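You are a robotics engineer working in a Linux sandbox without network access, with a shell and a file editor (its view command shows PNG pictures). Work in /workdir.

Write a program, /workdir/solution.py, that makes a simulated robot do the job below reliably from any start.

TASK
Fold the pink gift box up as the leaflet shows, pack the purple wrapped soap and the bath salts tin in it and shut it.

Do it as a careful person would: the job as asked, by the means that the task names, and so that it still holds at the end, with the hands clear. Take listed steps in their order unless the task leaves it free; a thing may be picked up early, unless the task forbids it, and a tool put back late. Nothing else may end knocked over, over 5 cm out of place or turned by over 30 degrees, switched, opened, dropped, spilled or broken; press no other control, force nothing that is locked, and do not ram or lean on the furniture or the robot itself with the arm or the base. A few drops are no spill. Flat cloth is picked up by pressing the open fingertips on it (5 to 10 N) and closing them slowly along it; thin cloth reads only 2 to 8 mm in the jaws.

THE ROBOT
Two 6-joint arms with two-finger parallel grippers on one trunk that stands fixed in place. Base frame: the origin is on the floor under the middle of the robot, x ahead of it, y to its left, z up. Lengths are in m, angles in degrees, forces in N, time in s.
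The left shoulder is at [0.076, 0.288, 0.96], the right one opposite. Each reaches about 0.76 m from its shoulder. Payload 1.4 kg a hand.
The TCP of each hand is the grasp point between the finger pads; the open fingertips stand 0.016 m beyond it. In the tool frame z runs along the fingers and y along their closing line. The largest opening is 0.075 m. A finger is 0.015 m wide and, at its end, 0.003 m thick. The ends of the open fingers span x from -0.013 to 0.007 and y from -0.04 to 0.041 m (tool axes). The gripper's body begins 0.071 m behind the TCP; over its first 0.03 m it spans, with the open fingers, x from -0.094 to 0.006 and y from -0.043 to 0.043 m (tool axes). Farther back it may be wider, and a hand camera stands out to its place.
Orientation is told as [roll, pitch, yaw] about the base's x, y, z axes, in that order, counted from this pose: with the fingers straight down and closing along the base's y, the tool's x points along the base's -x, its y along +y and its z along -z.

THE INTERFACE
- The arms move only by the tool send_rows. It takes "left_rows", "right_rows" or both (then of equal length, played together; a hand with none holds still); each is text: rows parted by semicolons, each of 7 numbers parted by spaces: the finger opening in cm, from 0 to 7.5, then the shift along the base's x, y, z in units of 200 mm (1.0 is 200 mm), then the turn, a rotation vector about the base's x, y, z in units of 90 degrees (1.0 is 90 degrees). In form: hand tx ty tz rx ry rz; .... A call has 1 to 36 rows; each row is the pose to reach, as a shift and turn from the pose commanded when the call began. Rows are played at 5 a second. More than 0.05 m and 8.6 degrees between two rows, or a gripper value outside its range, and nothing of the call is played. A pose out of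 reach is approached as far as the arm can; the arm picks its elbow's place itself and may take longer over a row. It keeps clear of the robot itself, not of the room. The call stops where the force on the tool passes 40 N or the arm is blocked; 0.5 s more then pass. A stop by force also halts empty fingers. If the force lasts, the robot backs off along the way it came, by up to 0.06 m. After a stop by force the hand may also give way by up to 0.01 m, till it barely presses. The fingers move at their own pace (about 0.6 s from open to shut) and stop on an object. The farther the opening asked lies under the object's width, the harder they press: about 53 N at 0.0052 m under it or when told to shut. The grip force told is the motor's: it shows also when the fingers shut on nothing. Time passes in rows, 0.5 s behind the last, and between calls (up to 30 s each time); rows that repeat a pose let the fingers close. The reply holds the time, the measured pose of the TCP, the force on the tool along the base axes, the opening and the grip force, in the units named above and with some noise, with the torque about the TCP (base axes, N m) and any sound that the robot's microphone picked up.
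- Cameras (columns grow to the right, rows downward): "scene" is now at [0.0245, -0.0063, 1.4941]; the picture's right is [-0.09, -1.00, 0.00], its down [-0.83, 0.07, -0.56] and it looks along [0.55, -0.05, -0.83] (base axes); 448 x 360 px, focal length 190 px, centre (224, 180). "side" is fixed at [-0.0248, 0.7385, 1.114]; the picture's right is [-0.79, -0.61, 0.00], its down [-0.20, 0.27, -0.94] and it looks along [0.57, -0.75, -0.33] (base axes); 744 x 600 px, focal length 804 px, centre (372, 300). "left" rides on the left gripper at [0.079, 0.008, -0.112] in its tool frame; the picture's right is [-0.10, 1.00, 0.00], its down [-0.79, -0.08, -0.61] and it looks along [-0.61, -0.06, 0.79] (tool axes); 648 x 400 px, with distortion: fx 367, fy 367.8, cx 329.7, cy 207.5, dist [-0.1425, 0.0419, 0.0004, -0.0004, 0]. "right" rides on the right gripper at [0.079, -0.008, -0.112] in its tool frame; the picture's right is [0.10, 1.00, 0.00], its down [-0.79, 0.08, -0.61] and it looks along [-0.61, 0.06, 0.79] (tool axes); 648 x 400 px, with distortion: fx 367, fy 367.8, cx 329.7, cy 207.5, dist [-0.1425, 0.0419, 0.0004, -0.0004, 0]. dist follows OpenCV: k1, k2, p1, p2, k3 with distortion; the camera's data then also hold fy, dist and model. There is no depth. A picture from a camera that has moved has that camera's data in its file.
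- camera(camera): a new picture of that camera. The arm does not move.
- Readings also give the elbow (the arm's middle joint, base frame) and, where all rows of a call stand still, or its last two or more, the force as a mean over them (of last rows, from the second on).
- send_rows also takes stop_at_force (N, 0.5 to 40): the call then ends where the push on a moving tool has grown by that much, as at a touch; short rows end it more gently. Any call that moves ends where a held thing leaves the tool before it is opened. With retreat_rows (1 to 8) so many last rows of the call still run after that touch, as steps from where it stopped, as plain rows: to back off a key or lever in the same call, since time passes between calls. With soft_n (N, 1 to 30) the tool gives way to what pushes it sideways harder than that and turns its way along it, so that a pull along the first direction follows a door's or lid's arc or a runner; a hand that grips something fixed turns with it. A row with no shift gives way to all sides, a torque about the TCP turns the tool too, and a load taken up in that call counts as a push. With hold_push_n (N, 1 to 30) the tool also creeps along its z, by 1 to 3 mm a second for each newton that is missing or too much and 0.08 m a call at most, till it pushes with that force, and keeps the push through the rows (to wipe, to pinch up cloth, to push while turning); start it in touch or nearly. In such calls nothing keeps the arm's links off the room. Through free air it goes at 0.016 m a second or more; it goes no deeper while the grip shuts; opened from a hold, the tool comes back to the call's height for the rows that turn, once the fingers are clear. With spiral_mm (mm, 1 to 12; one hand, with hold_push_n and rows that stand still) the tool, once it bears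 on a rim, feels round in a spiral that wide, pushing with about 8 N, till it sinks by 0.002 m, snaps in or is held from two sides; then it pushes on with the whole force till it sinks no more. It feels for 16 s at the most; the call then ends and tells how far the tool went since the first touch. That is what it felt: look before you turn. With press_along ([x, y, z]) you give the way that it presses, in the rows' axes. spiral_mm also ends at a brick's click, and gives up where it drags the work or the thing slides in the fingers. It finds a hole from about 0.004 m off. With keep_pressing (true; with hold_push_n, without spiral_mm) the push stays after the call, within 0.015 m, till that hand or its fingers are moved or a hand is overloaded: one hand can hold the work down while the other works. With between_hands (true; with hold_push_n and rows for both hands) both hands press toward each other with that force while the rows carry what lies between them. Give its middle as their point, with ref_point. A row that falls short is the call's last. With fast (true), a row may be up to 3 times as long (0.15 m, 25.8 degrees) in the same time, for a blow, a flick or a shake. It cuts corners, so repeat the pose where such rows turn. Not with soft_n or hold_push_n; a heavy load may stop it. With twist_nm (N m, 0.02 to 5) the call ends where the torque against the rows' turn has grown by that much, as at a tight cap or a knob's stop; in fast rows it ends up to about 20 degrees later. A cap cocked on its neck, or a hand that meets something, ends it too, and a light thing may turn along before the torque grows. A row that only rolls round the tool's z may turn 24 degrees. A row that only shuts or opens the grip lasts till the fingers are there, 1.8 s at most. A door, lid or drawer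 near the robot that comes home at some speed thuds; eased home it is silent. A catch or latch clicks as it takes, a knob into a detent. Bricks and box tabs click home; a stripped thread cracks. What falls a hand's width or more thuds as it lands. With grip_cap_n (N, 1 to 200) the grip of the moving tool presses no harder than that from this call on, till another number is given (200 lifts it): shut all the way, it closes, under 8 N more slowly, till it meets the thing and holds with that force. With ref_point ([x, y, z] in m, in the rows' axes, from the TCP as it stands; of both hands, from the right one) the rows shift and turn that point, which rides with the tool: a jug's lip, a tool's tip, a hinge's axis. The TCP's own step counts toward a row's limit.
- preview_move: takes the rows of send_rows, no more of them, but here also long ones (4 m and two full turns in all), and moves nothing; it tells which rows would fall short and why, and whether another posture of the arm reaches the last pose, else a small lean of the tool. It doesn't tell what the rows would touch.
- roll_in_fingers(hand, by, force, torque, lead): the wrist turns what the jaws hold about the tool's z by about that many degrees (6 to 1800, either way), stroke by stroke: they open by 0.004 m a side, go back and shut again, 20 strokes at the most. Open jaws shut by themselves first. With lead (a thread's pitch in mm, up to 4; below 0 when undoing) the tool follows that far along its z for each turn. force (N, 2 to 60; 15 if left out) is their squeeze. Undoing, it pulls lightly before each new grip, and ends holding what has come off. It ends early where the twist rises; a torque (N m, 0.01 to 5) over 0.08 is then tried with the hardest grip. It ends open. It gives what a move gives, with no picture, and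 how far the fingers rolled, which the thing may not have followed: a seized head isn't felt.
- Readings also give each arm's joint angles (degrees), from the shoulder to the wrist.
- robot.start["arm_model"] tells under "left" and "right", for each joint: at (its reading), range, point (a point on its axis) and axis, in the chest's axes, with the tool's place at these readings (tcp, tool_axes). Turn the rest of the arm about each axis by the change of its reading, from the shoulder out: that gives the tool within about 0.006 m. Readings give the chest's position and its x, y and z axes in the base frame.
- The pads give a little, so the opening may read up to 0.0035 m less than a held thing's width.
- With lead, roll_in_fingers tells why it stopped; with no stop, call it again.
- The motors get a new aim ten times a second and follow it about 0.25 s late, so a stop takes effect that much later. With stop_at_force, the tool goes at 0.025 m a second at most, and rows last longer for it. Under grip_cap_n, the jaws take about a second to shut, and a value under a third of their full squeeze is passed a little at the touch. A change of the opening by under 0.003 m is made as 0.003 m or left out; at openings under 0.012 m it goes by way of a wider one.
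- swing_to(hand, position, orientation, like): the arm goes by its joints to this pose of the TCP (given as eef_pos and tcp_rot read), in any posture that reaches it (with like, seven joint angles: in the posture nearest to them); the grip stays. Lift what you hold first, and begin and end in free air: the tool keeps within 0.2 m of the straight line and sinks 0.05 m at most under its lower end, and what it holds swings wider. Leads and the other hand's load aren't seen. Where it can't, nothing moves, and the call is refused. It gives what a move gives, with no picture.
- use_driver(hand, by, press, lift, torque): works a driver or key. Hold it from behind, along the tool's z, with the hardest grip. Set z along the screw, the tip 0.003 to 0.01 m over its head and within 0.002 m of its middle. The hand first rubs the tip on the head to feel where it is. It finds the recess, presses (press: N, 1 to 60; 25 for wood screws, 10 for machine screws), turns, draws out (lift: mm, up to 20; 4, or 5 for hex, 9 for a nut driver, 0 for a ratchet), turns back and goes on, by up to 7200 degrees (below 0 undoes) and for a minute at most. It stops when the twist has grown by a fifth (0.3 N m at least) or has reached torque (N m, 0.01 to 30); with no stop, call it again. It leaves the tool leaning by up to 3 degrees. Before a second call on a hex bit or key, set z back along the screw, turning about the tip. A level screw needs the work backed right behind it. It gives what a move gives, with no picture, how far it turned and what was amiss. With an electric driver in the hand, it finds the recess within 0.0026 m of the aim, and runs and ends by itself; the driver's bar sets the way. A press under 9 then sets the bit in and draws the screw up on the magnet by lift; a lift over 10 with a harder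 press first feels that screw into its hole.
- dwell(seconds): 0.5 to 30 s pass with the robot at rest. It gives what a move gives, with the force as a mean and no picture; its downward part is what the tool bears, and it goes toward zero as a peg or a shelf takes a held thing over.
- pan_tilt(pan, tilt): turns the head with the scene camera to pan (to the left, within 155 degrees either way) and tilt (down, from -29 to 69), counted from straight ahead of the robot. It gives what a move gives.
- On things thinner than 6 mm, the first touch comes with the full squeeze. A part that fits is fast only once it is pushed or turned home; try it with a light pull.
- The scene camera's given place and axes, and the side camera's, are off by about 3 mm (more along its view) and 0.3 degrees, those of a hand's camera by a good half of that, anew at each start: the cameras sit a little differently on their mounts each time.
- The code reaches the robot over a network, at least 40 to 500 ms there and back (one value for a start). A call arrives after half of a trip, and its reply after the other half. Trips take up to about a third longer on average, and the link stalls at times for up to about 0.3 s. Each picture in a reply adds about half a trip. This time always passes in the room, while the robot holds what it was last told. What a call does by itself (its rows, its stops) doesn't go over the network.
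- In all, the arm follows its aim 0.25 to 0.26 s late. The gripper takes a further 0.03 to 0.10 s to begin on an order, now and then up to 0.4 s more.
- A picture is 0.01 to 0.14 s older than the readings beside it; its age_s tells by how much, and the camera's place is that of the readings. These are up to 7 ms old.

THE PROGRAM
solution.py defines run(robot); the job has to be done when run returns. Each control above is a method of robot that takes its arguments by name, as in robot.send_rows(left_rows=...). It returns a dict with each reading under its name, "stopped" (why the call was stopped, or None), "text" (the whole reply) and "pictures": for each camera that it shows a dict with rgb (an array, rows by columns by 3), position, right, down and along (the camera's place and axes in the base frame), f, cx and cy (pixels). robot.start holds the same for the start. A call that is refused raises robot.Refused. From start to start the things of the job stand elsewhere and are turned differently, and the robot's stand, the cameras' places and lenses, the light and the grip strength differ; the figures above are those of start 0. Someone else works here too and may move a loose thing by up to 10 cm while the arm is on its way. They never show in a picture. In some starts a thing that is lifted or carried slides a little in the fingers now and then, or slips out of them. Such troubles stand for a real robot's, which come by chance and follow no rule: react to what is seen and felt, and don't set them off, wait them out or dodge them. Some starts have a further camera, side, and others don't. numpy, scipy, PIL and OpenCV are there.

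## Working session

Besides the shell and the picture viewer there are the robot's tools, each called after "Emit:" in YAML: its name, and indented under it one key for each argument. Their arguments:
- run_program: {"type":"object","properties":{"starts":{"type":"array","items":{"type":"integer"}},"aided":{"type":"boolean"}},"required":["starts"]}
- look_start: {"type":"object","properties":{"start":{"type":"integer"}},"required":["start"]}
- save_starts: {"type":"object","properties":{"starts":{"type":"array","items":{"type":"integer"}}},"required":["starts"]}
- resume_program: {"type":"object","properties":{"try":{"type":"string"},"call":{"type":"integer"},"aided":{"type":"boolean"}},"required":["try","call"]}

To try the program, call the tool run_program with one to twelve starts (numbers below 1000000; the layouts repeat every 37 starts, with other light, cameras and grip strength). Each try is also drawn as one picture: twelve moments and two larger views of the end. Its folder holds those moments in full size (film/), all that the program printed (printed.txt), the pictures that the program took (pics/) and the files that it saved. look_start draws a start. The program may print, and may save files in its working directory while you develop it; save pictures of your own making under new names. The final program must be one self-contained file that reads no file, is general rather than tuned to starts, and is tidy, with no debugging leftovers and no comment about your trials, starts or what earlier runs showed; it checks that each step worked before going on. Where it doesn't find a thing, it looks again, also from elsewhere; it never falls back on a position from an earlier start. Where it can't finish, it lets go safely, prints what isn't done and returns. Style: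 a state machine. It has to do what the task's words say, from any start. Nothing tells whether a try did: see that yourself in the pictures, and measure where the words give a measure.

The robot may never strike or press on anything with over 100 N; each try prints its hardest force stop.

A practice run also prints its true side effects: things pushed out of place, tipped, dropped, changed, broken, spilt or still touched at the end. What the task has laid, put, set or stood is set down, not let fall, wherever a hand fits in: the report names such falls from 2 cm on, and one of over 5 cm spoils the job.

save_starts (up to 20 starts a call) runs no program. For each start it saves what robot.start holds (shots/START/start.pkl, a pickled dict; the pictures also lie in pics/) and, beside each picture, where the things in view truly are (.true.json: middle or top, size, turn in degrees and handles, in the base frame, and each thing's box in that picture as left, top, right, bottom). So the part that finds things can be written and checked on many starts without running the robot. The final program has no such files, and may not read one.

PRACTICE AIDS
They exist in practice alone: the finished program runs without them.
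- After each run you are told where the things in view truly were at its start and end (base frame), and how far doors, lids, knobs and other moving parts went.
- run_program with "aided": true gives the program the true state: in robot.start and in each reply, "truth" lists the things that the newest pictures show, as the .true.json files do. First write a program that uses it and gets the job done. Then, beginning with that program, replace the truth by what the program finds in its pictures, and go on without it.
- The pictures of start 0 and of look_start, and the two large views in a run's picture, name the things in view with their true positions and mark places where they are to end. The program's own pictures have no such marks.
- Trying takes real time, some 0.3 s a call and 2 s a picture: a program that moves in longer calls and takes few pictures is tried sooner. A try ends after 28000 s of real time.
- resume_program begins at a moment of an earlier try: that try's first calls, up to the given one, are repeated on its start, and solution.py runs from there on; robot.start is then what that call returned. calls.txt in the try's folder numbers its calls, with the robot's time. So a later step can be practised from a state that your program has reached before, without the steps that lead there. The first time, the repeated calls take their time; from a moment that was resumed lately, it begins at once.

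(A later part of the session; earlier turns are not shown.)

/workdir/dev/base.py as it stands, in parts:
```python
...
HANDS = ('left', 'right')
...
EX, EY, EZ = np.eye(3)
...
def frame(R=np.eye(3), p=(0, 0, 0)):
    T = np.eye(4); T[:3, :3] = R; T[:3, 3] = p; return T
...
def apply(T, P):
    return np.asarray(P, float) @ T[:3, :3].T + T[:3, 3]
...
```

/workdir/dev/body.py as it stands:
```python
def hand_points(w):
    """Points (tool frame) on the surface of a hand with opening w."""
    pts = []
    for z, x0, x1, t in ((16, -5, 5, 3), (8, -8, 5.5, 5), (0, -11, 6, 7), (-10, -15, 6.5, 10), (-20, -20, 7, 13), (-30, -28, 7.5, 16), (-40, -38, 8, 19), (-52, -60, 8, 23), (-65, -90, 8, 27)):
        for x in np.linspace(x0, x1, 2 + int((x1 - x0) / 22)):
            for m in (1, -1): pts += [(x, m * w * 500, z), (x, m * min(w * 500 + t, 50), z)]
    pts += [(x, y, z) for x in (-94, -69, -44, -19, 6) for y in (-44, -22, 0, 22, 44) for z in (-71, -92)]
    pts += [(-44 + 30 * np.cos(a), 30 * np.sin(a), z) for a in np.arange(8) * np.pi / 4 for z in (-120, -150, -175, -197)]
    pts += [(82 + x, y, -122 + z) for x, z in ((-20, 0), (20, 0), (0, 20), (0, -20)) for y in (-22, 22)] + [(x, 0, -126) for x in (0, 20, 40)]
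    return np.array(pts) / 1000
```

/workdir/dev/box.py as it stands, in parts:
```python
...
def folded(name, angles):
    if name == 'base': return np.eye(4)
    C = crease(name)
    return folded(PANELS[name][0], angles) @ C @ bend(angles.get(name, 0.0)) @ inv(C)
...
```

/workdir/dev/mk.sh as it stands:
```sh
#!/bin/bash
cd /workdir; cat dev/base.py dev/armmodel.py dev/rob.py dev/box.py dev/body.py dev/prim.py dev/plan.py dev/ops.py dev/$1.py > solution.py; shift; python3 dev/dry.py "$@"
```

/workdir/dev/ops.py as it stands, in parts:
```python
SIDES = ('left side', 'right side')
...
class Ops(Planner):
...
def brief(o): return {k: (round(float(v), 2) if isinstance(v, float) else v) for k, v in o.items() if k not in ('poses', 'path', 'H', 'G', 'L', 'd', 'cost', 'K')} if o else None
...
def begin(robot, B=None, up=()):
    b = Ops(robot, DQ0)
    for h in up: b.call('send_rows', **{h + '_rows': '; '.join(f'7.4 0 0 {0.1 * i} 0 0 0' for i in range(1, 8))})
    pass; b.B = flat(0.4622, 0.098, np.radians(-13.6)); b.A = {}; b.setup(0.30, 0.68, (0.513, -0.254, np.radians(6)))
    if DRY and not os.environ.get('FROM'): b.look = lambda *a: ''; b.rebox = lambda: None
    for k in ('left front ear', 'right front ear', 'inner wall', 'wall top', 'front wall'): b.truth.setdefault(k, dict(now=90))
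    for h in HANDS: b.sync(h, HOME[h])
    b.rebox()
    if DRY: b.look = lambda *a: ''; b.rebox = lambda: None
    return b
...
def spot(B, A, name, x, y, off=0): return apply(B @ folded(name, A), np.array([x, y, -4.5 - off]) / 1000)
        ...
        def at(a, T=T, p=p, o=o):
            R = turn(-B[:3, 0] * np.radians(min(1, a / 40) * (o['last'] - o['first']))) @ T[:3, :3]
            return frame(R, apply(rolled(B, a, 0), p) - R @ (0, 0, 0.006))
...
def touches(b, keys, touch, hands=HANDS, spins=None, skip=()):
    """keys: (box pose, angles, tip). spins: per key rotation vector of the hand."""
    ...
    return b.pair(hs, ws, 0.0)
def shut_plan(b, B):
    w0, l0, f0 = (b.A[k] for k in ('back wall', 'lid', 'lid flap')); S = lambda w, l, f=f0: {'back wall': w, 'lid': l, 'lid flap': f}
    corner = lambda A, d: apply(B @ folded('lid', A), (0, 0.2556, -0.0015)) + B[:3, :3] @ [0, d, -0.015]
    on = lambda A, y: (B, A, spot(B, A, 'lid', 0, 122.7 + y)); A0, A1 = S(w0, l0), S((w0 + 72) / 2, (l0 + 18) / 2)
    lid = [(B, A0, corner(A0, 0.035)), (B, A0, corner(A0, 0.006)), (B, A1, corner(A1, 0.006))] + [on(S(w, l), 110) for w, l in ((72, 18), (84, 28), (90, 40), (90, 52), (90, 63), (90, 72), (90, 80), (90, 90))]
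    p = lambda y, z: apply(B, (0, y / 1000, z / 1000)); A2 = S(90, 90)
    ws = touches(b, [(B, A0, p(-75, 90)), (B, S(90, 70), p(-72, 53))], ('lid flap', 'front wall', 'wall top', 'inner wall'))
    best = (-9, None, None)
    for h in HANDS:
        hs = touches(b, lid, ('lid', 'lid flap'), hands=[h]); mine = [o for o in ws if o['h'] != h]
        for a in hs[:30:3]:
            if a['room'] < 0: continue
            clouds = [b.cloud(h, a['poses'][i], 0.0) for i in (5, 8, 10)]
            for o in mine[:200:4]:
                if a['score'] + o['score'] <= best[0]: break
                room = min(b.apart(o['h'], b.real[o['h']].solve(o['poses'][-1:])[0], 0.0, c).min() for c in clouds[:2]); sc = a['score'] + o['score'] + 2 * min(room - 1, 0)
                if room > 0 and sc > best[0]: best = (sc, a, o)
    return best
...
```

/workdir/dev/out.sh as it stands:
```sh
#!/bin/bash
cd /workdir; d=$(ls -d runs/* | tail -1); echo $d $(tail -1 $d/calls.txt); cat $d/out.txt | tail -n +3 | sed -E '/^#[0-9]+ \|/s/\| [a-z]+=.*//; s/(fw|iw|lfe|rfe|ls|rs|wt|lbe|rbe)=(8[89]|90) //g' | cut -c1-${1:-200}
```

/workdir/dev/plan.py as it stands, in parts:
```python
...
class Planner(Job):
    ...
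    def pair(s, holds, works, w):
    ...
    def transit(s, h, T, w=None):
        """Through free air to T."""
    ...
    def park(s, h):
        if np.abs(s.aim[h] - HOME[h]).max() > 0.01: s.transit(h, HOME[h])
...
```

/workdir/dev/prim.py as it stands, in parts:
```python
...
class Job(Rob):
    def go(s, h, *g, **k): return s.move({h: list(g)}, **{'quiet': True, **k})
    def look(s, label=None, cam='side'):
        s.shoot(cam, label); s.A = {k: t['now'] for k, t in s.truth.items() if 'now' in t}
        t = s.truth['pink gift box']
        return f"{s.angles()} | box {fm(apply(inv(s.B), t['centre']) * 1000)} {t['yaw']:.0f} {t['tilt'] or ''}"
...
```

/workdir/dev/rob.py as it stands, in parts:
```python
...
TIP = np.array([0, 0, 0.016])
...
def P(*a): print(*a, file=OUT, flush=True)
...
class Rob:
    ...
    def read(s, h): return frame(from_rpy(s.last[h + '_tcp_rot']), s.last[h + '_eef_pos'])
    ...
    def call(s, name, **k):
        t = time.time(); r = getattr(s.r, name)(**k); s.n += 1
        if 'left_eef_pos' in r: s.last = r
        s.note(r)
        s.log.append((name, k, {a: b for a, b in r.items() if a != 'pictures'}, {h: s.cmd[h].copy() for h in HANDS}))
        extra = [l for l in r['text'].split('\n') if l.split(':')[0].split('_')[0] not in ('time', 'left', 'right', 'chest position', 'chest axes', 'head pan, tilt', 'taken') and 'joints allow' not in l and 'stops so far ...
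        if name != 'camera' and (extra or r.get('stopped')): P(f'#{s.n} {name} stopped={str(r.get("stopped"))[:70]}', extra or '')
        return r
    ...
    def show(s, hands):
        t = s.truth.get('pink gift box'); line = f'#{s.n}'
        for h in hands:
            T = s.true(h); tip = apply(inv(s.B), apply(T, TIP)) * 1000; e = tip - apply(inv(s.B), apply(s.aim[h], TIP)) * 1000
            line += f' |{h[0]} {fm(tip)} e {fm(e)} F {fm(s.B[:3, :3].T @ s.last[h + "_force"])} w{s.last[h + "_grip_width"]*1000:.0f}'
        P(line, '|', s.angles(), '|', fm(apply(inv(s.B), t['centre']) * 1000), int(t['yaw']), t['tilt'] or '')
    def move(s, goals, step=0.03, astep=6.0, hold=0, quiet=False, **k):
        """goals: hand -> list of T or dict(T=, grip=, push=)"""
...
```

Emit:
resume_program:
  try: "056_start0"
  call: 673
  aided: true

```text
start 0: the program ran to its end; ended at 1417 s after 83 calls; force stops 0; side effects: none; picture: runs/057_start0/film.png
truly, at the start (base frame, m): pink gift box middle [0.462, 0.098, 0.721], turned -14.0 degrees; purple wrapped soap middle [0.556, -0.25, 0.734], turned -80.0 degrees; pink gift box inside top [0.463, 0.1, 0.723], turned -14.0 degrees; bath salts tin middle [0.47, -0.258, 0.734], turned -84.0 degrees; pink gift box left side middle [0.358, 0.124, 0.721], turned to -0.0 degrees (shut 90.0, open 0.0); pink gift box left front ear middle [0.335, 0.029, 0.721], turned to -0.0 degrees (shut 90.0, open 0.0); pink gift box front wall middle [0.439, 0.004, 0.721], turned to -0.0 degrees (shut 90.0, open 0.0); pink gift box left back ear middle [0.381, 0.218, 0.721], turned to 0.0 degrees (shut 90.0, open 0.0); pink gift box wall top middle [0.432, -0.024, 0.721], turned to -0.0 degrees (shut 90.0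, open 0.0); pink gift box inner wall middle [0.426, -0.052, 0.721], turned to -0.0 degrees (shut 90.0, open 0.0); pink gift box back wall middle [0.485, 0.193, 0.721], turned to -0.0 degrees (shut 90.0, open 0.0); pink gift box right side middle [0.566, 0.073, 0.721], turned to -0.0 degrees (shut 90.0, open 0.0); pink gift box right front ear middle [0.543, -0.021, 0.721], turned to -0.0 degrees (shut 90.0, open 0.0); pink gift box left lid wing middle [0.414, 0.308, 0.721], turned to 0.0 degrees (shut 90.0, open 0.0); pink gift box lid middle [0.507, 0.282, 0.721], turned to 0.0 degrees (shut 90.0, open 0.0); pink gift box right back ear middle [0.589, 0.167, 0.721], turned to 0.0 degrees (shut 90.0, open 0.0)
truly, at the end (base frame, m): pink gift box middle [0.411, -0.004, 0.721], turned -2.0 degrees; purple wrapped soap middle [0.38, 0.002, 0.733], turned -93.0 degrees; pink gift box inside top [0.411, -0.002, 0.723], turned -2.0 degrees; bath salts tin middle [0.444, -0.003, 0.733], turned -87.0 degrees; black soap tray middle [0.513, -0.254, 0.724], turned -84.0 degrees; pink gift box left lid wing middle [0.339, 0.066, 0.824], turned to 95.6 degrees (shut 90.0, open 0.0); pink gift box lid middle [0.415, 0.082, 0.826], turned to 53.4 degrees (shut 90.0, open 0.0); pink gift box lid flap middle [0.414, 0.052, 0.907], turned to 22.0 degrees (shut 90.0, open 0.0); pink gift box wall top middle [0.408, -0.073, 0.773], turned to 82.7 degrees (shut 90.0, open 0.0); pink gift box left back ear middle [0.361, 0.068, 0.747], turned to 86.6 degrees (shut 90.0, open 0.0); pink gift box back wall middle [0.415, 0.083, 0.742], turned to 51.6 degrees (shut 90.0, open 0.0); pink gift box front wall middle [0.408, -0.076, 0.747], turned to 89.5 degrees (shut 90.0, open 0.0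); pink gift box inner wall middle [0.409, -0.069, 0.748], turned to 96.4 degrees (shut 90.0, open 0.0); pink gift box right lid wing middle [0.492, 0.059, 0.824], turned to 88.5 degrees (shut 90.0, open 0.0); pink gift box right back ear middle [0.468, 0.063, 0.747], turned to 86.6 degrees (shut 90.0, open 0.0)
truly, parts that move: pink gift box left side turns from 90 (shut) to 0 (open) degrees: -0 at the start, -0 to 89.1 on the way, 89.1 at the end; pink gift box left front ear turns from 90 (shut) to 0 (open) degrees: -0 at the start, -0 to -0 on the way, -0 at the end; pink gift box front wall turns from 90 (shut) to 0 (open) degrees: -0 at the start, -0 to 89.5 on the way, 89.5 at the end; pink gift box left back ear turns from 90 (shut) to 0 (open) degrees: 0 at the start, 0 to 90 on the way, 86.6 at the end; pink gift box wall top turns from 90 (shut) to 0 (open) degrees: -0 at the start, -0 to 82.7 on the way, 82.7 at the end; pink gift box inner wall turns from 90 (shut) to 0 (open) degrees: -0 at the start, -0 to 96.4 on the way, 96.4 at the end; pink gift box back wall turns from 90 (shut) to 0 (open) degrees: -0 at the start, -0 to 90.5 on the way, 51.6 at the end; pink gift box right side turns from 90 (shut) to 0 (open) degrees: -0 at the start, -0 to 89.1 on the way, 89.1 at the end
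```

```bash
cd /workdir; dev/out.sh 170 | grep -v "^down\|^squeeze\|^lift"
```

```text
runs/057_start0 756 1416.6 s camera
box [ 0.4547  0.07   12.9301] bw=37 iw=96 lbe=85 llw=96 lid=5 lf=84 rbe=84 rlw=88 wt=83
box [ 0.4547  0.07   12.9301] bw=37 iw=96 lbe=85 llw=96 lid=5 lf=84 rbe=84 rlw=88 wt=83
== arrange 0.64 [0.41 0.  ] -2.0 {'name': 'right side', 'h': 'left', 'flip': -1, 'tau': 20, 'y': 0, 'room': 2.67, 'score': 1.0}
box [ 0.4106 -0.0025 -1.8231] bw=36 iw=96 lbe=85 llw=96 lid=5 lf=84 rbe=84 rlw=88 wt=83
== pack purple wrapped soap {'h': 'right', 'yaw': 1.75, 'end': 1.57, 'lean': 0, 'room': 1.82, 'score': 1.09}
F -1,0,1 M [0.0, 0.03, 0.02] w 51.8
F 2,2,-1 M [-0.03, -0.02, 0.03] w 51.8
#28 |r -31,5,2 e -3,0,-3 F -2,-2,1 w52 
bw=36 iw=96 lbe=85 llw=96 lid=5 lf=84 rbe=84 rlw=88 wt=83 | box 0,0,-1 -2  {'name': 'purple wrapped soap', 'centre': [0.38, 0.004, 0.733], 'size': [0.084, 0.052, 0.02], '
== pack bath salts tin {'h': 'right', 'yaw': 0.0, 'end': 0, 'lean': 0, 'room': 0.73, 'score': 0.77}
F 0,0,1 M [0.05, -0.04, 0.01] w 54.1
F -5,-4,0 M [-0.02, -0.01, 0.04] w 54.1
#41 |r 33,4,5 e -3,-1,-1 F 0,0,2 w54 
bw=36 iw=96 lbe=85 llw=96 lid=5 lf=84 rbe=84 rlw=88 wt=83 | box 0,0,-1 -2  {'name': 'bath salts tin', 'centre': [0.443, -0.001, 0.733], 'size': [0.056, 0.056, 0.021], 'ya
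box [ 0.4108 -0.0025 -1.6714] bw=36 iw=96 lbe=85 llw=96 lid=5 lf=84 rbe=84 rlw=88 wt=83
== 1.8973885356745226 {'h': 'left', 'lean': np.int64(28), 'room': 1.37, 'score': 0.98} {'h': 'right', 'lean': np.int64(28), 'room': 0.97, 'score': 0.92}
#56 |l -1,162,148 e -1,-1,1 F -1,1,-1 w0 |r 2,-87,12 e 2,-15,-41 F 1,-1,1 w0 
L2 bw=53 iw=96 lbe=86 llw=96 lid=9 lf=84 rbe=86 rlw=88 wt=83 | box 0,0,-1 -2 
#58 |l 1,90,158 e 1,-2,-1 F -4,2,0 w0 |r 2,-87,12 e 2,-15,-41 F 1,0,-1 w0 
L3 bw=75 iw=96 llw=96 lid=13 lf=84 rlw=88 wt=83 | box 0,0,-1 -2 
#60 |l -1,38,155 e -1,-2,1 F -3,1,1 w0 |r 2,-87,12 e 2,-15,-41 F 1,0,1 w0 
L4 bw=90 iw=96 llw=96 lid=18 lf=84 rlw=88 wt=83 | box 0,0,-1 -2 
#62 |l 0,4,139 e 0,-1,1 F -4,2,1 w0 |r 2,-87,12 e 2,-15,-41 F 2,0,0 w0 
L5 bw=90 iw=96 llw=96 lid=36 lf=84 rlw=88 wt=83 | box 0,-4,-1 -2 
#64 |l 0,-14,123 e 0,-2,1 F -5,3,1 w0 |r 2,-87,12 e 2,-15,-41 F 1,1,0 w0 
L6 bw=90 iw=96 llw=96 lid=49 lf=84 rlw=88 wt=83 | box 0,-4,-1 -2 
#66 |l 0,-27,106 e 0,-2,1 F -2,1,2 w0 |r 2,-87,12 e 2,-15,-41 F 1,-1,0 w0 
L7 bw=90 iw=96 llw=96 lid=60 lf=84 rlw=88 wt=83 | box 0,-4,-1 -2 
#68 |l 0,-34,90 e 0,-2,1 F 1,-1,2 w0 |r 2,-87,12 e 2,-15,-41 F 1,0,1 w0 
L8 bw=90 iw=96 llw=96 lid=70 lf=84 rlw=88 wt=83 | box 0,-4,-1 -2 
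#72 |l 1,-35,85 e 1,1,11 F -2,6,8 w0 |r -99,-421,213 e 0,0,0 F 2,0,1 w0 
L9 bw=90 iw=96 llw=96 lid=72 lf=81 rlw=88 wt=83 | box 0,-2,-1 -2 
#74 |l 2,-40,62 e 2,-1,6 F 1,1,5 w0 |r -99,-421,213 e 0,0,0 F 3,0,0 w0 
L10 bw=90 iw=96 llw=96 lid=86 lf=36 rlw=88 wt=83 | box 0,-2,-1 -2 
#76 |l 1,-39,56 e 1,0,0 F 0,0,14 w0 |r -99,-421,213 e -1,0,0 F 2,0,0 w0 
press bw=90 iw=96 llw=96 lid=88 lf=8 rlw=88 wt=83 | box 0,-2,-1 -2 
#79 |l -1,-37,114 e -1,2,-1 F -3,2,-1 w0 |r -100,-421,212 e -1,-1,0 F 1,-1,0 w0 
free bw=84 iw=96 llw=96 lid=68 lf=22 rlw=88 wt=83 | box 0,-2,-1 -2 
#82 |l -126,420,214 e -3,1,1 F 2,0,0 w0 |r -100,-422,212 e -2,-1,0 F 2,-1,0 w0 
end bw=52 iw=96 lbe=87 llw=96 lid=53 lf=22 rbe=87 rlw=88 wt=83 | box 0,-2,-1 -2 
```

```bash
cd /workdir; python3 - <<'EOF'
s=open('dev/ops.py').read()
s=s.replace("f'7.4 0 0 {0.1 * i} 0 0 0' for i in range(1, 8)","f'7.4 0 0 {0.24 * i} 0 0 0' for i in range(1, 5)")
i=s.index('def shut_plan'); j=s.index('ITEMS =')
s=s[:i]+'''def shut_plan(b, B):
    w0, l0, f0 = (b.A[k] for k in ('back wall', 'lid', 'lid flap')); S = lambda w, l, f=f0: {'back wall': w, 'lid': l, 'lid flap': f}
    corner = lambda A, d: apply(B @ folded('lid', A), (0, 0.2556, -0.0015)) + B[:3, :3] @ [0, d, -0.015]
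    on = lambda A, y: (B, A, spot(B, A, 'lid', 0, 122.7 + y)); A0, A1 = S(w0, l0), S((w0 + 72) / 2, (l0 + 18) / 2)
    lid = [(B, A0, corner(A0, 0.035)), (B, A0, corner(A0, 0.006)), (B, A1, corner(A1, 0.006))] + [on(S(w, l), 110) for w, l in ((72, 18), (84, 28), (90, 40), (90, 52), (90, 63), (90, 72), (90, 80), (90, 90))]
    return touches(b, lid, ('lid', 'lid flap'))[0]
def shut(b):
    a = shut_plan(b, b.B); P('==', brief(a)); g = a['h']; L = a['poses']
    b.at[g] = TIP; B = b.B; Y = B[:3, 1]
    def note(s): b.show([g]); P(s, b.look(s))
    b.transit(g, L[0], 0.0); b.go(g, L[1], step=0.01)
    for i, push in ((2, -0.5 * Y), (3, -Y), (4, -Y), (5, -Y - 0.5 * EZ), (6, -Y - EZ), (7, -Y - EZ), (8, -Y - 1.5 * EZ), (9, -Y - 2 * EZ), (10, -Y - 3 * EZ)):
        b.go(g, dict(T=L[i], push=push), step=0.008, hold=1); note(f'L{i}')
    b.go(g, dict(push=-15 * EZ), hold=2); note('press'); b.call('dwell', seconds=20)
    b.go(g, dict(push=0 * EZ), frame(p=EZ * 0.06) @ b.aim[g], step=0.01); note('free'); b.park(g); b.call('dwell', seconds=30); note('end')
'''+s[j:]
open('dev/ops.py','w').write(s)
EOF
FROM=056_start0:51 dev/mk.sh e42
```

```text
== set down {'name': 'left side', 'h': 'left', 'flip': 1, 'lean': -10, 'y': -10, 'room': 1.88, 'score': 1.04}
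== arrange 0.71 [0.41 0.  ] -3.0 {'name': 'right side', 'h': 'left', 'flip': -1, 'tau': 20, 'y': 0, 'room': 2.58, 'score': 1.0}
== pack purple wrapped soap {'h': 'right', 'yaw': 1.75, 'end': 1.57, 'lean': 0, 'room': 1.82, 'score': 1.09}
== pack bath salts tin {'h': 'right', 'yaw': 0.0, 'end': 0, 'lean': 0, 'room': 0.68, 'score': 0.71}
== {'h': 'left', 'lean': np.int64(28), 'room': 1.38, 'score': 0.98}
rows 424
```

Emit:
resume_program:
  try: "056_start0"
  call: 669
  aided: true

```text
start 0: the program ran to its end; ended at 1388 s after 68 calls; force stops 0; side effects: none; picture: runs/058_start0/film.png
truly, at the start (base frame, m): pink gift box middle [0.462, 0.098, 0.721], turned -14.0 degrees; purple wrapped soap middle [0.556, -0.25, 0.734], turned -80.0 degrees; pink gift box inside top [0.463, 0.1, 0.723], turned -14.0 degrees; bath salts tin middle [0.47, -0.258, 0.734], turned -84.0 degrees; pink gift box left side middle [0.358, 0.124, 0.721], turned to -0.0 degrees (shut 90.0, open 0.0); pink gift box left front ear middle [0.335, 0.029, 0.721], turned to -0.0 degrees (shut 90.0, open 0.0); pink gift box front wall middle [0.439, 0.004, 0.721], turned to -0.0 degrees (shut 90.0, open 0.0); pink gift box left back ear middle [0.381, 0.218, 0.721], turned to 0.0 degrees (shut 90.0, open 0.0); pink gift box wall top middle [0.432, -0.024, 0.721], turned to -0.0 degrees (shut 90.0, open 0.0); pink gift box inner wall middle [0.426, -0.052, 0.721], turned to -0.0 degrees (shut 90.0, open 0.0); pink gift box back wall middle [0.485, 0.193, 0.721], turned to -0.0 degrees (shut 90.0, open 0.0); pink gift box right side middle [0.566, 0.073, 0.721], turned to -0.0 degrees (shut 90.0, open 0.0); pink gift box right front ear middle [0.543,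 -0.021, 0.721], turned to -0.0 degrees (shut 90.0, open 0.0); pink gift box left lid wing middle [0.414, 0.308, 0.721], turned to 0.0 degrees (shut 90.0, open 0.0); pink gift box lid middle [0.507, 0.282, 0.721], turned to 0.0 degrees (shut 90.0, open 0.0); pink gift box right back ear middle [0.589, 0.167, 0.721], turned to 0.0 degrees (shut 90.0, open 0.0)
truly, at the end (base frame, m): pink gift box middle [0.413, -0.008, 0.721], turned -3.0 degrees; purple wrapped soap middle [0.383, 0.001, 0.733], turned -93.0 degrees; pink gift box inside top [0.413, -0.006, 0.723], turned -3.0 degrees; bath salts tin middle [0.448, -0.006, 0.733], turned -87.0 degrees; black soap tray middle [0.513, -0.254, 0.724], turned -84.0 degrees; pink gift box left lid wing middle [0.341, 0.058, 0.821], turned to 95.6 degrees (shut 90.0, open 0.0); pink gift box lid middle [0.417, 0.073, 0.825], turned to 57.3 degrees (shut 90.0, open 0.0); pink gift box lid flap middle [0.416, 0.048, 0.908], turned to -8.6 degrees (shut 90.0, open 0.0); pink gift box wall top middle [0.41, -0.076, 0.773], turned to 83.4 degrees (shut 90.0, open 0.0); pink gift box front wall middle [0.41, -0.079, 0.747], turned to 89.5 degrees (shut 90.0, open 0.0); pink gift box left back ear middle [0.363, 0.065, 0.747], turned to 87.1 degrees (shut 90.0, open 0.0); pink gift box back wall middle [0.417, 0.08, 0.742], turned to 51.9 degrees (shut 90.0, open 0.0); pink gift box inner wall middle [0.41, -0.072, 0.748], turned to 95.8 degrees (shut 90.0, open 0.0); pink gift box right lid wing middle [0.494, 0.051, 0.821], turned to 88.5 degrees (shut 90.0, open 0.0); pink gift box right back ear middle [0.47, 0.059, 0.747], turned to 87.1 degrees (shut 90.0, open 0.0)
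truly, parts that move: pink gift box left side turns from 90 (shut) to 0 (open) degrees: -0 at the start, -0 to 89.8 on the way, 89.8 at the end; pink gift box left front ear turns from 90 (shut) to 0 (open) degrees: -0 at the start, -0 to -0 on the way, -0 at the end; pink gift box front wall turns from 90 (shut) to 0 (open) degrees: -0 at the start, -0 to 89.5 on the way, 89.5 at the end; pink gift box left back ear turns from 90 (shut) to 0 (open) degrees: 0 at the start, 0 to 90.1 on the way, 87.1 at the end; pink gift box wall top turns from 90 (shut) to 0 (open) degrees: -0 at the start, -0 to 83.4 on the way, 83.4 at the end; pink gift box inner wall turns from 90 (shut) to 0 (open) degrees: -0 at the start, -0 to 96.4 on the way, 95.8 at the end; pink gift box back wall turns from 90 (shut) to 0 (open) degrees: -0 at the start, -0 to 90.5 on the way, 51.9 at the end; pink gift box right side turns from 90 (shut) to 0 (open) degrees: -0 at the start, -0 to 89.8 on the way, 89.8 at the end
```

```bash
cd /workdir; dev/out.sh 170 | grep -v "^down\|^squeeze\|^lift\|^F \|centre"
```

```text
runs/058_start0 737 1387.8 s camera
box [ 0.454   0.0709 12.1227] bw=36 iw=96 lbe=85 llw=96 lid=5 lf=90 rbe=84 rlw=88 wt=83
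box [ 0.454   0.0709 12.1227] bw=36 iw=96 lbe=85 llw=96 lid=5 lf=90 rbe=84 rlw=88 wt=83
== arrange 0.75 [0.41 0.  ] -3.0 {'name': 'right side', 'h': 'left', 'flip': -1, 'tau': 20, 'y': 0, 'room': 2.68, 'score': 1.0}
box [ 0.412   0.001  -2.6026] bw=36 iw=96 lbe=85 llw=96 lid=5 lf=90 rbe=84 rlw=88 wt=83
== pack purple wrapped soap {'h': 'right', 'yaw': 1.75, 'end': 1.57, 'lean': 0, 'room': 1.82, 'score': 1.09}
#25 |r -30,6,7 e -2,1,2 F -1,-2,3 w52 
== pack bath salts tin {'h': 'right', 'yaw': 0.0, 'end': 0, 'lean': 0, 'room': 0.27, 'score': 0.28}
#34 |r 34,5,5 e -2,0,-1 F 1,1,1 w54 
box [ 0.4122  0.0009 -2.5689] bw=36 iw=96 lbe=85 llw=96 lid=5 lf=90 rbe=84 rlw=88 wt=83
== {'h': 'left', 'lean': np.int64(28), 'room': 1.38, 'score': 0.98}
#43 |l -2,163,146 e -2,-1,-1 F 0,1,-1 w0 
L2 bw=53 iw=96 lbe=86 llw=96 lid=9 lf=90 rbe=86 rlw=88 wt=83 | box 0,0,-1 -3 
#45 |l 1,90,158 e 1,-2,0 F -3,2,-1 w0 
L3 bw=75 iw=96 llw=96 lid=13 lf=90 rlw=88 wt=83 | box 0,0,-1 -3 
#47 |l 0,38,154 e 0,-2,0 F -4,2,0 w0 
L4 bw=90 iw=96 llw=96 lid=18 lf=90 rlw=88 wt=83 | box 0,0,-1 -3 
#49 |l 0,4,139 e 0,0,0 F -3,3,1 w0 
L5 bw=90 iw=96 llw=96 lid=36 lf=90 rlw=88 wt=83 | box 0,-4,-1 -3 
#51 |l 0,-14,123 e 0,-1,0 F -4,3,1 w0 
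L6 bw=90 iw=96 llw=96 lid=49 lf=90 rlw=88 wt=83 | box 0,-4,-1 -3 
#53 |l 0,-26,106 e 0,-1,0 F -3,2,1 w0 
L7 bw=90 iw=96 llw=96 lid=60 lf=90 rlw=88 wt=83 | box 0,-4,-1 -3 
#55 |l 0,-33,89 e 0,-1,0 F -3,2,2 w0 
L8 bw=90 iw=96 llw=96 lid=71 lf=90 rlw=88 wt=83 | box 0,-4,-1 -3 
#57 |l 0,-34,87 e 0,2,13 F -1,4,7 w0 
L9 bw=90 iw=96 llw=96 lid=71 lf=89 rlw=88 wt=83 | box 0,-4,-1 -3 
#59 |l 1,-41,85 e 1,-3,30 F -1,4,12 w0 
L10 bw=90 iw=96 llw=96 lid=71 lf=88 rlw=88 wt=83 | box 1,-12,-1 -3 
#61 |l 3,-36,54 e 3,2,-2 F 1,2,17 w0 
press bw=90 iw=96 llw=96 lid=88 lf=-3 rlw=88 wt=83 | box 1,-9,-1 -3 
#64 |l 0,-36,112 e 0,3,-4 F -4,2,-1 w0 
free bw=84 iw=96 llw=96 lid=67 lf=-9 rlw=88 wt=83 | box 1,-9,-1 -3 
#67 |l -133,414,212 e -2,0,0 F 2,0,1 w0 
end bw=52 iw=96 lbe=87 llw=96 lid=57 lf=-9 rbe=87 rlw=88 wt=83 | box 1,-9,-1 -3 
```

```bash
cd /workdir; cat > dev/e43.py <<'EOF'
def plan(b, B):
    w0, l0, f0 = (b.A[k] for k in ('back wall', 'lid', 'lid flap')); S = lambda w, l, f=f0: {'back wall': w, 'lid': l, 'lid flap': f}
    corner = lambda A, d: apply(B @ folded('lid', A), (0, 0.2556, -0.0015)) + B[:3, :3] @ [0, d, -0.015]
    on = lambda A, y: (B, A, spot(B, A, 'lid', 0, 122.7 + y)); A0, A1 = S(w0, l0), S((w0 + 72) / 2, (l0 + 18) / 2)
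    lid = [(B, A0, corner(A0, 0.035)), (B, A0, corner(A0, 0.006)), (B, A1, corner(A1, 0.006))] + [on(S(w, l), 105) for w, l in ((72, 18), (84, 28), (90, 40), (90, 52), (90, 63), (90, 72), (90, 80), (90, 90))]
    at = lambda A, off=0: (B, A, spot(B, A, 'lid flap', 0, 255.6 + 31, off))
    ws = touches(b, [at(S(90, 71), 30), at(S(90, 71), 6), at(S(90, 71, 108))], ('lid flap', 'front wall', 'wall top', 'inner wall'))
    best = (-9, None, None)
    for h in HANDS:
        hs = touches(b, lid, ('lid', 'lid flap'), hands=[h])
        for o in hs: o['all'] = o.get('poses'); o['poses'] = o.get('poses', [])[:9]
        r = b.pair(hs, ws, 0.0)
        if r[0] > best[0]: best = r
    return best
def work(robot):
    b = begin(robot)
    for k in SIDES: b.A.setdefault(k, 89)
    sc, a, o = plan(b, b.B); L, F = a.pop('all'), o['poses']; P('==', sc, brief(a), brief(o)); g, h = a['h'], o['h']
    b.at[g] = b.at[h] = TIP; B = b.B; Y = B[:3, 1]
    def note(s): b.show([g, h]); P(s, b.look(s))
    b.transit(g, L[0], 0.0); b.go(g, L[1], step=0.01)
    b.go(g, *[dict(T=L[i], push=push) for i, push in ((2, -0.5 * Y), (3, -Y), (4, -Y), (5, -Y - 0.5 * EZ), (6, -Y - EZ), (7, -Y - EZ), (8, -Y - 4 * EZ))], step=0.008, hold=1); note('landed')
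    b.A.update({'back wall': 90, 'lid': 71}); b.transit(h, F[0], 0.0); b.go(h, F[1], step=0.01); note('ready')
    for t in (0.4, 0.7, 1.0):
        b.move({h: [dict(T=frame(p=(F[2] - F[1])[:3, 3] * t) @ F[1], push=2.5 * t * Y)], g: [dict(push=-(1 + 2 * t) * Y - 4 * EZ)]}, step=0.004, hold=1, quiet=True); note(str(t))
    b.go(g, L[9], step=0.005, hold=1); note('in'); b.go(h, dict(push=0 * EZ), F[0]); b.go(g, dict(T=L[10], push=-Y - 4 * EZ), step=0.005, hold=1); note('down')
    b.go(g, dict(push=-15 * EZ), hold=2); note('press'); b.park(h); b.call('dwell', seconds=20)
    b.go(g, dict(push=0 * EZ), frame(p=EZ * 0.06) @ b.aim[g], step=0.01); note('free'); b.park(g); b.call('dwell', seconds=30); note('end')
EOF
FROM=058_start0:39 dev/mk.sh e43; grep -n "" runs/058_start0/calls.txt | sed -n '704,711p'
```

```text
== 1.9120318560803757 {'h': 'left', 'lean': np.int64(28), 'room': 1.35, 'score': 0.97} {'h': 'right', 'lean': np.int64(40), 'room': 1.42, 'score': 0.94}
rows 171
704:704 1290.0 s send_rows
705:705 1291.3 s send_rows
706:706 1291.4 s camera
707:707 1299.0 s send_rows
708:708 1299.2 s camera
709:709 1299.4 s camera
710:710 1304.2 s send_rows
711:711 1305.4 s send_rows
```

Emit:
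resume_program:
  try: "058_start0"
  call: 709
  aided: true

```text
start 0: the program ran to its end; ended at 1400 s after 32 calls; force stops 0; side effects: none; picture: runs/059_start0/film.png
truly, at the start (base frame, m): pink gift box middle [0.462, 0.098, 0.721], turned -14.0 degrees; purple wrapped soap middle [0.556, -0.25, 0.734], turned -80.0 degrees; pink gift box inside top [0.463, 0.1, 0.723], turned -14.0 degrees; bath salts tin middle [0.47, -0.258, 0.734], turned -84.0 degrees; pink gift box left side middle [0.358, 0.124, 0.721], turned to -0.0 degrees (shut 90.0, open 0.0); pink gift box left front ear middle [0.335, 0.029, 0.721], turned to -0.0 degrees (shut 90.0, open 0.0); pink gift box front wall middle [0.439, 0.004, 0.721], turned to -0.0 degrees (shut 90.0, open 0.0); pink gift box left back ear middle [0.381, 0.218, 0.721], turned to 0.0 degrees (shut 90.0, open 0.0); pink gift box wall top middle [0.432, -0.024, 0.721], turned to -0.0 degrees (shut 90.0, open 0.0); pink gift box inner wall middle [0.426, -0.052, 0.721], turned to -0.0 degrees (shut 90.0, open 0.0); pink gift box back wall middle [0.485, 0.193, 0.721], turned to -0.0 degrees (shut 90.0, open 0.0); pink gift box right side middle [0.566, 0.073, 0.721], turned to -0.0 degrees (shut 90.0, open 0.0); pink gift box right front ear middle [0.543, -0.021, 0.721], turned to -0.0 degrees (shut 90.0, open 0.0); pink gift box left lid wing middle [0.414, 0.308, 0.721], turned to 0.0 degrees (shut 90.0, open 0.0); pink gift box lid middle [0.507, 0.282, 0.721], turned to 0.0 degrees (shut 90.0, open 0.0); pink gift box right back ear middle [0.589, 0.167, 0.721], turned to 0.0 degrees (shut 90.0, open 0.0)
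truly, at the end (base frame, m): pink gift box middle [0.413, -0.012, 0.721], turned -3.0 degrees; purple wrapped soap middle [0.383, -0.003, 0.733], turned -93.0 degrees; pink gift box inside top [0.413, -0.01, 0.723], turned -3.0 degrees; bath salts tin middle [0.448, -0.009, 0.733], turned -83.0 degrees; black soap tray middle [0.513, -0.253, 0.724], turned -84.0 degrees; pink gift box left lid wing middle [0.341, 0.058, 0.824], turned to 95.6 degrees (shut 90.0, open 0.0); pink gift box lid middle [0.417, 0.074, 0.826], turned to 53.6 degrees (shut 90.0, open 0.0); pink gift box lid flap middle [0.416, 0.046, 0.908], turned to 15.5 degrees (shut 90.0, open 0.0); pink gift box wall top middle [0.41, -0.08, 0.773], turned to 82.8 degrees (shut 90.0, open 0.0); pink gift box front wall middle [0.41, -0.083, 0.747], turned to 89.5 degrees (shut 90.0, open 0.0); pink gift box inner wall middle [0.41, -0.076, 0.748], turned to 96.3 degrees (shut 90.0, open 0.0); pink gift box left back ear middle [0.363, 0.061, 0.747], turned to 86.6 degrees (shut 90.0, open 0.0); pink gift box back wall middle [0.417, 0.076, 0.742], turned to 51.5 degrees (shut 90.0, open 0.0); pink gift box right lid wing middle [0.494, 0.051, 0.824], turned to 88.5 degrees (shut 90.0, open 0.0)
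truly, parts that move: pink gift box left side turns from 90 (shut) to 0 (open) degrees: -0 at the start, -0 to 89.1 on the way, 89.1 at the end; pink gift box left front ear turns from 90 (shut) to 0 (open) degrees: -0 at the start, -0 to -0 on the way, -0 at the end; pink gift box front wall turns from 90 (shut) to 0 (open) degrees: -0 at the start, -0 to 90.5 on the way, 89.5 at the end; pink gift box left back ear turns from 90 (shut) to 0 (open) degrees: 0 at the start, 0 to 90.1 on the way, 86.6 at the end; pink gift box wall top turns from 90 (shut) to 0 (open) degrees: -0 at the start, -0 to 82.8 on the way, 82.8 at the end; pink gift box inner wall turns from 90 (shut) to 0 (open) degrees: -0 at the start, -0 to 96.4 on the way, 96.3 at the end; pink gift box back wall turns from 90 (shut) to 0 (open) degrees: -0 at the start, -0 to 90.5 on the way, 51.5 at the end; pink gift box right side turns from 90 (shut) to 0 (open) degrees: -0 at the start, -0 to 89.1 on the way, 89.1 at the end
```

```bash
cd /workdir; dev/out.sh 170 | grep -v "^down \[\|^squeeze\|^lift\|^F \|centre"
```

```text
runs/059_start0 741 1399.6 s camera
box [ 0.4124  0.0008 -2.8315] bw=36 iw=96 lbe=85 llw=96 lid=5 lf=90 rbe=84 rlw=88 wt=83
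== 1.9116593288215915 {'h': 'left', 'lean': np.int64(28), 'room': 1.35, 'score': 0.97} {'h': 'right', 'lean': np.int64(40), 'room': 1.42, 'score': 0.94}
#8 |l -1,-26,84 e -1,1,-4 F -1,3,5 w0 |r -92,-426,212 e 0,-1,0 F 1,1,0 w66 
landed bw=90 iw=96 llw=96 lid=71 lf=89 rlw=88 wt=83 | box 0,-6,-1 -3 
#11 |l -1,-26,84 e -1,1,-4 F 0,1,4 w0 |r 0,-75,68 e 0,0,-1 F -3,-1,0 w0 
ready bw=90 iw=96 llw=96 lid=71 lf=88 rlw=88 wt=83 | box 0,-6,-1 -3 
#13 |l -1,-26,84 e -1,1,-4 F -1,4,4 w0 |r 1,-70,68 e 1,-2,1 F -3,-3,2 w0 
0.4 bw=90 iw=96 llw=96 lid=71 lf=88 rlw=88 wt=83 | box 0,-6,-1 -3 
#15 |l -1,-26,84 e -1,1,-4 F -1,3,5 w0 |r 3,-70,66 e 3,-6,1 F -2,-5,3 w0 
0.7 bw=90 iw=96 llw=96 lid=71 lf=88 rlw=88 wt=83 | box 0,-6,-1 -3 
#17 |l -1,-26,84 e -1,1,-4 F -1,4,5 w0 |r 5,-69,65 e 5,-10,1 F -2,-7,3 w0 
1.0 bw=90 iw=96 llw=96 lid=71 lf=90 rlw=88 wt=83 | box 0,-6,-1 -3 
#19 |l -2,-27,83 e -2,4,9 F 1,6,12 w0 |r 5,-69,65 e 5,-10,1 F -2,-9,3 w0 
in bw=90 iw=96 llw=96 lid=71 lf=90 rlw=88 wt=83 | box 0,-6,-1 -3 
#22 |l 1,-36,81 e 1,-3,25 F -2,6,14 w0 |r -2,-99,76 e -2,-2,-1 F 2,1,-1 w0 
down bw=90 iw=96 llw=96 lid=71 lf=88 rlw=88 wt=83 | box 2,-16,-1 -3 
#24 |l -1,-32,53 e -1,1,-3 F 1,0,17 w0 |r -2,-99,76 e -2,-2,-1 F 2,1,-2 w0 
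press bw=90 iw=96 llw=96 lid=88 lf=4 rlw=88 wt=83 | box 1,-13,-1 -3 
#28 |l -1,-31,114 e -1,2,-2 F 1,1,-1 w0 |r -95,-426,212 e -3,0,0 F 1,-1,0 w0 
free bw=84 iw=96 llw=96 lid=65 lf=15 rlw=88 wt=83 | box 1,-13,-1 -3 
#31 |l -135,413,212 e -2,0,0 F 2,0,0 w0 |r -96,-426,212 e -4,0,0 F 1,0,0 w0 
end bw=52 iw=96 lbe=87 llw=96 lid=54 lf=16 rlw=88 wt=83 | box 1,-13,-1 -3 
```

```bash
cd /workdir; ls runs | tail -2; ls runs/059_start0/*.jpg | head -20; python3 dev/sheet.py runs/059_start0 2 2,5 900 2>&1 | tail -1; cat dev/sheet.py
```

```text
058_start0
059_start0
runs/059_start0/my_001_side.jpg
runs/059_start0/my_002_side.jpg
runs/059_start0/my_003_side.jpg
runs/059_start0/my_004_side.jpg
runs/059_start0/my_005_side.jpg
runs/059_start0/my_006_side.jpg
runs/059_start0/my_007_side.jpg
runs/059_start0/my_008_side.jpg
runs/059_start0/my_009_side.jpg
runs/059_start0/my_010_side.jpg
import sys,glob,cv2,numpy as np
d=sys.argv[1]; cols=int(sys.argv[2]) if len(sys.argv)>2 else 4; sel=sys.argv[3] if len(sys.argv)>3 else ''
fs=sorted(glob.glob(d+'/my_*.jpg'))
if sel:
    if sel[0].isdigit():
        keep=set()
        for p in sel.split(','):
            a=p.split('-'); keep|=set(range(int(a[0]),int(a[-1])+1))
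        fs=[f for f in fs if int(f.split('my_')[1][:3]) in keep]
    else: fs=[f for f in fs if sel in f]
W=int(sys.argv[4]) if len(sys.argv)>4 else 1600
w=W//cols; h=int(w*0.66); ims=[]
for f in fs:
    im=cv2.imread(f)
    if 'side' in f:
        lab=im[:28,:300].copy(); im=im[109:].copy(); im[:28,:300]=lab
    im=((im/255.)**0.8*255).astype(np.uint8)
    ims.append(cv2.resize(im,(w,h),interpolation=cv2.INTER_AREA))
while len(ims)%cols: ims.append(ims[0]*0)
cv2.imwrite('/workdir/view/a.png',np.vstack([np.hstack(ims[i:i+cols]) for i in range(0,len(ims),cols)]))
```

View /workdir/view/a.png

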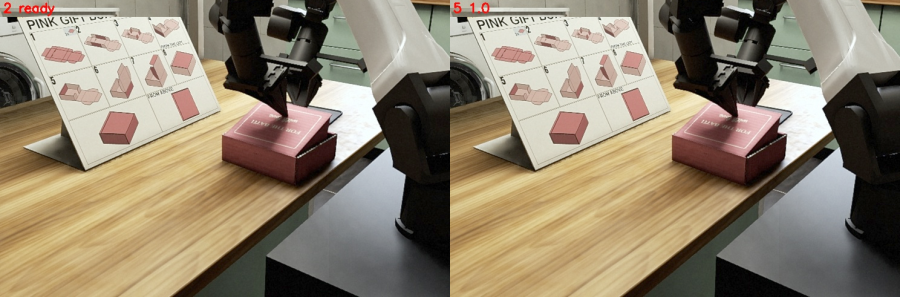

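```bash
cd /workdir; python3 - <<'EOF'
s=open('dev/e43.py').read()
s=s.replace("ws = touches(b, [at(S(90, 71), 30), at(S(90, 71), 6), at(S(90, 71, 108))]","ws = touches(b, [at(S(90, 63), 30), at(S(90, 63), 6), at(S(90, 63, 116)), at(S(90, 72, 110)), at(S(90, 75, 108))]")
i=s.index("    b.go(g, *[dict(T=L[i]"); j=s.index("    b.go(g, dict(push=-15")
s=s[:i]+'''    b.go(g, *[dict(T=L[i], push=push) for i, push in ((2, -0.5 * Y), (3, -Y), (4, -Y), (5, -Y - 0.5 * EZ), (6, -Y - EZ), (7, -Y - EZ))], step=0.008, hold=1); note('63')
    b.A.update({'back wall': 90, 'lid': 63}); b.transit(h, F[0], 0.0); b.go(h, F[1], step=0.01); note('ready')
    b.move({h: [dict(T=F[2], push=2.5 * Y)], g: [dict(push=-2.5 * Y - EZ)]}, step=0.004, hold=1, quiet=True); note('tucked')
    b.move({h: [F[3]], g: [L[8]]}, step=0.004, hold=1, quiet=True); note('72')
    b.move({h: [F[4]], g: [dict(T=L[9], push=-2.5 * Y - 2 * EZ)]}, step=0.004, hold=1, quiet=True); note('in')
    b.go(h, dict(push=0 * EZ), F[0]); b.go(g, dict(T=L[10], push=-Y - 4 * EZ), step=0.005, hold=1); note('down')
'''+s[j:]
open('dev/e44.py','w').write(s)
EOF
FROM=058_start0:39 dev/mk.sh e44
```

```text
== 0.6226154168903755 {'h': 'left', 'lean': np.int64(52), 'room': 1.44, 'score': 0.9} {'h': 'right', 'lean': np.int64(40), 'room': 1.38, 'score': 0.94}
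rows 184
```

Emit:
resume_program:
  try: "058_start0"
  call: 709
  aided: true

```text
start 0: the program ran to its end; ended at 1400 s after 30 calls; force stops 0; side effects: none; picture: runs/060_start0/film.png
truly, at the start (base frame, m): pink gift box middle [0.462, 0.098, 0.721], turned -14.0 degrees; purple wrapped soap middle [0.556, -0.25, 0.734], turned -80.0 degrees; pink gift box inside top [0.463, 0.1, 0.723], turned -14.0 degrees; bath salts tin middle [0.47, -0.258, 0.734], turned -84.0 degrees; pink gift box left side middle [0.358, 0.124, 0.721], turned to -0.0 degrees (shut 90.0, open 0.0); pink gift box left front ear middle [0.335, 0.029, 0.721], turned to -0.0 degrees (shut 90.0, open 0.0); pink gift box front wall middle [0.439, 0.004, 0.721], turned to -0.0 degrees (shut 90.0, open 0.0); pink gift box left back ear middle [0.381, 0.218, 0.721], turned to 0.0 degrees (shut 90.0, open 0.0); pink gift box wall top middle [0.432, -0.024, 0.721], turned to -0.0 degrees (shut 90.0, open 0.0); pink gift box inner wall middle [0.426, -0.052, 0.721], turned to -0.0 degrees (shut 90.0, open 0.0); pink gift box back wall middle [0.485, 0.193, 0.721], turned to -0.0 degrees (shut 90.0, open 0.0); pink gift box right side middle [0.566, 0.073, 0.721], turned to -0.0 degrees (shut 90.0, open 0.0); pink gift box right front ear middle [0.543, -0.021, 0.721], turned to -0.0 degrees (shut 90.0, open 0.0); pink gift box left lid wing middle [0.414, 0.308, 0.721], turned to 0.0 degrees (shut 90.0, open 0.0); pink gift box lid middle [0.507, 0.282, 0.721], turned to 0.0 degrees (shut 90.0, open 0.0); pink gift box right back ear middle [0.589, 0.167, 0.721], turned to 0.0 degrees (shut 90.0, open 0.0)
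truly, at the end (base frame, m): pink gift box middle [0.412, -0.009, 0.721], turned -3.0 degrees; purple wrapped soap middle [0.382, 0.0, 0.733], turned -93.0 degrees; pink gift box inside top [0.412, -0.007, 0.723], turned -3.0 degrees; bath salts tin middle [0.447, -0.007, 0.733], turned -84.0 degrees; black soap tray middle [0.513, -0.253, 0.724], turned -84.0 degrees; pink gift box left lid wing middle [0.34, 0.057, 0.821], turned to 95.6 degrees (shut 90.0, open 0.0); pink gift box lid middle [0.416, 0.072, 0.825], turned to 57.1 degrees (shut 90.0, open 0.0); pink gift box wall top middle [0.409, -0.077, 0.773], turned to 82.7 degrees (shut 90.0, open 0.0); pink gift box front wall middle [0.408, -0.08, 0.747], turned to 89.5 degrees (shut 90.0, open 0.0); pink gift box lid flap middle [0.414, 0.032, 0.877], turned to 99.2 degrees (shut 90.0, open 0.0); pink gift box left back ear middle [0.363, 0.064, 0.747], turned to 87.0 degrees (shut 90.0, open 0.0); pink gift box inner wall middle [0.409, -0.073, 0.748], turned to 96.4 degrees (shut 90.0, open 0.0); pink gift box back wall middle [0.417, 0.079, 0.742], turned to 52.2 degrees (shut 90.0, open 0.0); pink gift box right back ear middle [0.469, 0.058, 0.747], turned to 87.0 degrees (shut 90.0, open 0.0)
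truly, parts that move: pink gift box left side turns from 90 (shut) to 0 (open) degrees: -0 at the start, -0 to 89.6 on the way, 89.6 at the end; pink gift box left front ear turns from 90 (shut) to 0 (open) degrees: -0 at the start, -0 to -0 on the way, -0 at the end; pink gift box front wall turns from 90 (shut) to 0 (open) degrees: -0 at the start, -0 to 89.5 on the way, 89.5 at the end; pink gift box left back ear turns from 90 (shut) to 0 (open) degrees: 0 at the start, 0 to 90 on the way, 87 at the end; pink gift box wall top turns from 90 (shut) to 0 (open) degrees: -0 at the start, -0 to 82.7 on the way, 82.7 at the end; pink gift box inner wall turns from 90 (shut) to 0 (open) degrees: -0 at the start, -0 to 96.4 on the way, 96.4 at the end; pink gift box back wall turns from 90 (shut) to 0 (open) degrees: -0 at the start, -0 to 90.5 on the way, 52.2 at the end; pink gift box right side turns from 90 (shut) to 0 (open) degrees: -0 at the start, -0 to 89.6 on the way, 89.6 at the end
```

```bash
cd /workdir; dev/out.sh 170 | grep -v "^down \[\|^squeeze\|^lift\|^F \|centre"
```

```text
runs/060_start0 739 1399.5 s camera
box [ 0.4124  0.0008 -2.8315] bw=36 iw=96 lbe=85 llw=96 lid=5 lf=90 rbe=84 rlw=88 wt=83
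== 0.6217422256320455 {'h': 'left', 'lean': np.int64(52), 'room': 1.44, 'score': 0.9} {'h': 'right', 'lean': np.int64(40), 'room': 1.36, 'score': 0.93}
#8 |l -2,-21,103 e -2,-1,0 F -3,2,2 w0 |r -92,-426,212 e 0,-1,0 F 0,1,0 w66 
63 bw=90 iw=96 llw=96 lid=59 lf=90 rlw=88 wt=83 | box 0,-10,-1 -3 
#11 |l -2,-21,103 e -2,-1,0 F -2,1,2 w0 |r 0,-72,89 e 0,-1,0 F -2,-1,0 w0 
ready bw=90 iw=96 llw=96 lid=60 lf=90 rlw=88 wt=83 | box 0,-10,-1 -3 
#13 |l -2,-22,102 e -2,-2,-1 F -2,3,1 w0 |r 2,-49,83 e 2,3,2 F -2,-1,0 w0 
tucked bw=90 iw=96 llw=96 lid=60 lf=130 rlw=88 wt=83 | box 0,-10,-1 -3 
#15 |l -2,-29,89 e -2,-2,1 F 0,2,2 w0 |r 1,-53,62 e 1,5,1 F 0,-1,1 w0 
72 bw=90 iw=96 llw=96 lid=69 lf=130 rlw=88 wt=83 | box 0,-10,-1 -3 
#17 |l -1,-34,77 e -1,-3,4 F -2,3,4 w0 |r -2,-56,53 e -2,3,-2 F 0,-1,1 w0 
in bw=90 iw=96 llw=96 lid=76 lf=130 rlw=88 wt=83 | box 0,-10,-1 -3 
#20 |l -2,-34,51 e -2,0,-4 F -2,0,3 w0 |r 0,-92,99 e 0,0,-1 F 0,0,-2 w0 
down bw=90 iw=96 llw=96 lid=92 lf=99 rlw=88 wt=83 | box 0,-10,-1 -3 
#22 |l -1,-31,46 e -1,2,-10 F -2,-1,14 w0 |r 0,-92,99 e 0,0,-1 F 0,0,-1 w0 
press bw=90 iw=96 llw=96 lid=93 lf=99 rlw=88 wt=83 | box 0,-10,-1 -3 
#26 |l 0,-33,113 e 0,0,-2 F 1,0,-2 w0 |r -93,-425,214 e -2,1,1 F 1,-2,0 w0 
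free bw=84 iw=96 llw=96 lid=67 lf=99 rlw=88 wt=83 | box 0,-10,-1 -3 
#29 |l -135,413,213 e -2,0,0 F 2,2,0 w0 |r -94,-426,214 e -3,0,1 F 2,0,-1 w0 
end bw=52 iw=96 lbe=87 llw=96 lid=57 lf=99 rbe=87 rlw=88 wt=83 | box 0,-10,-1 -3 
```

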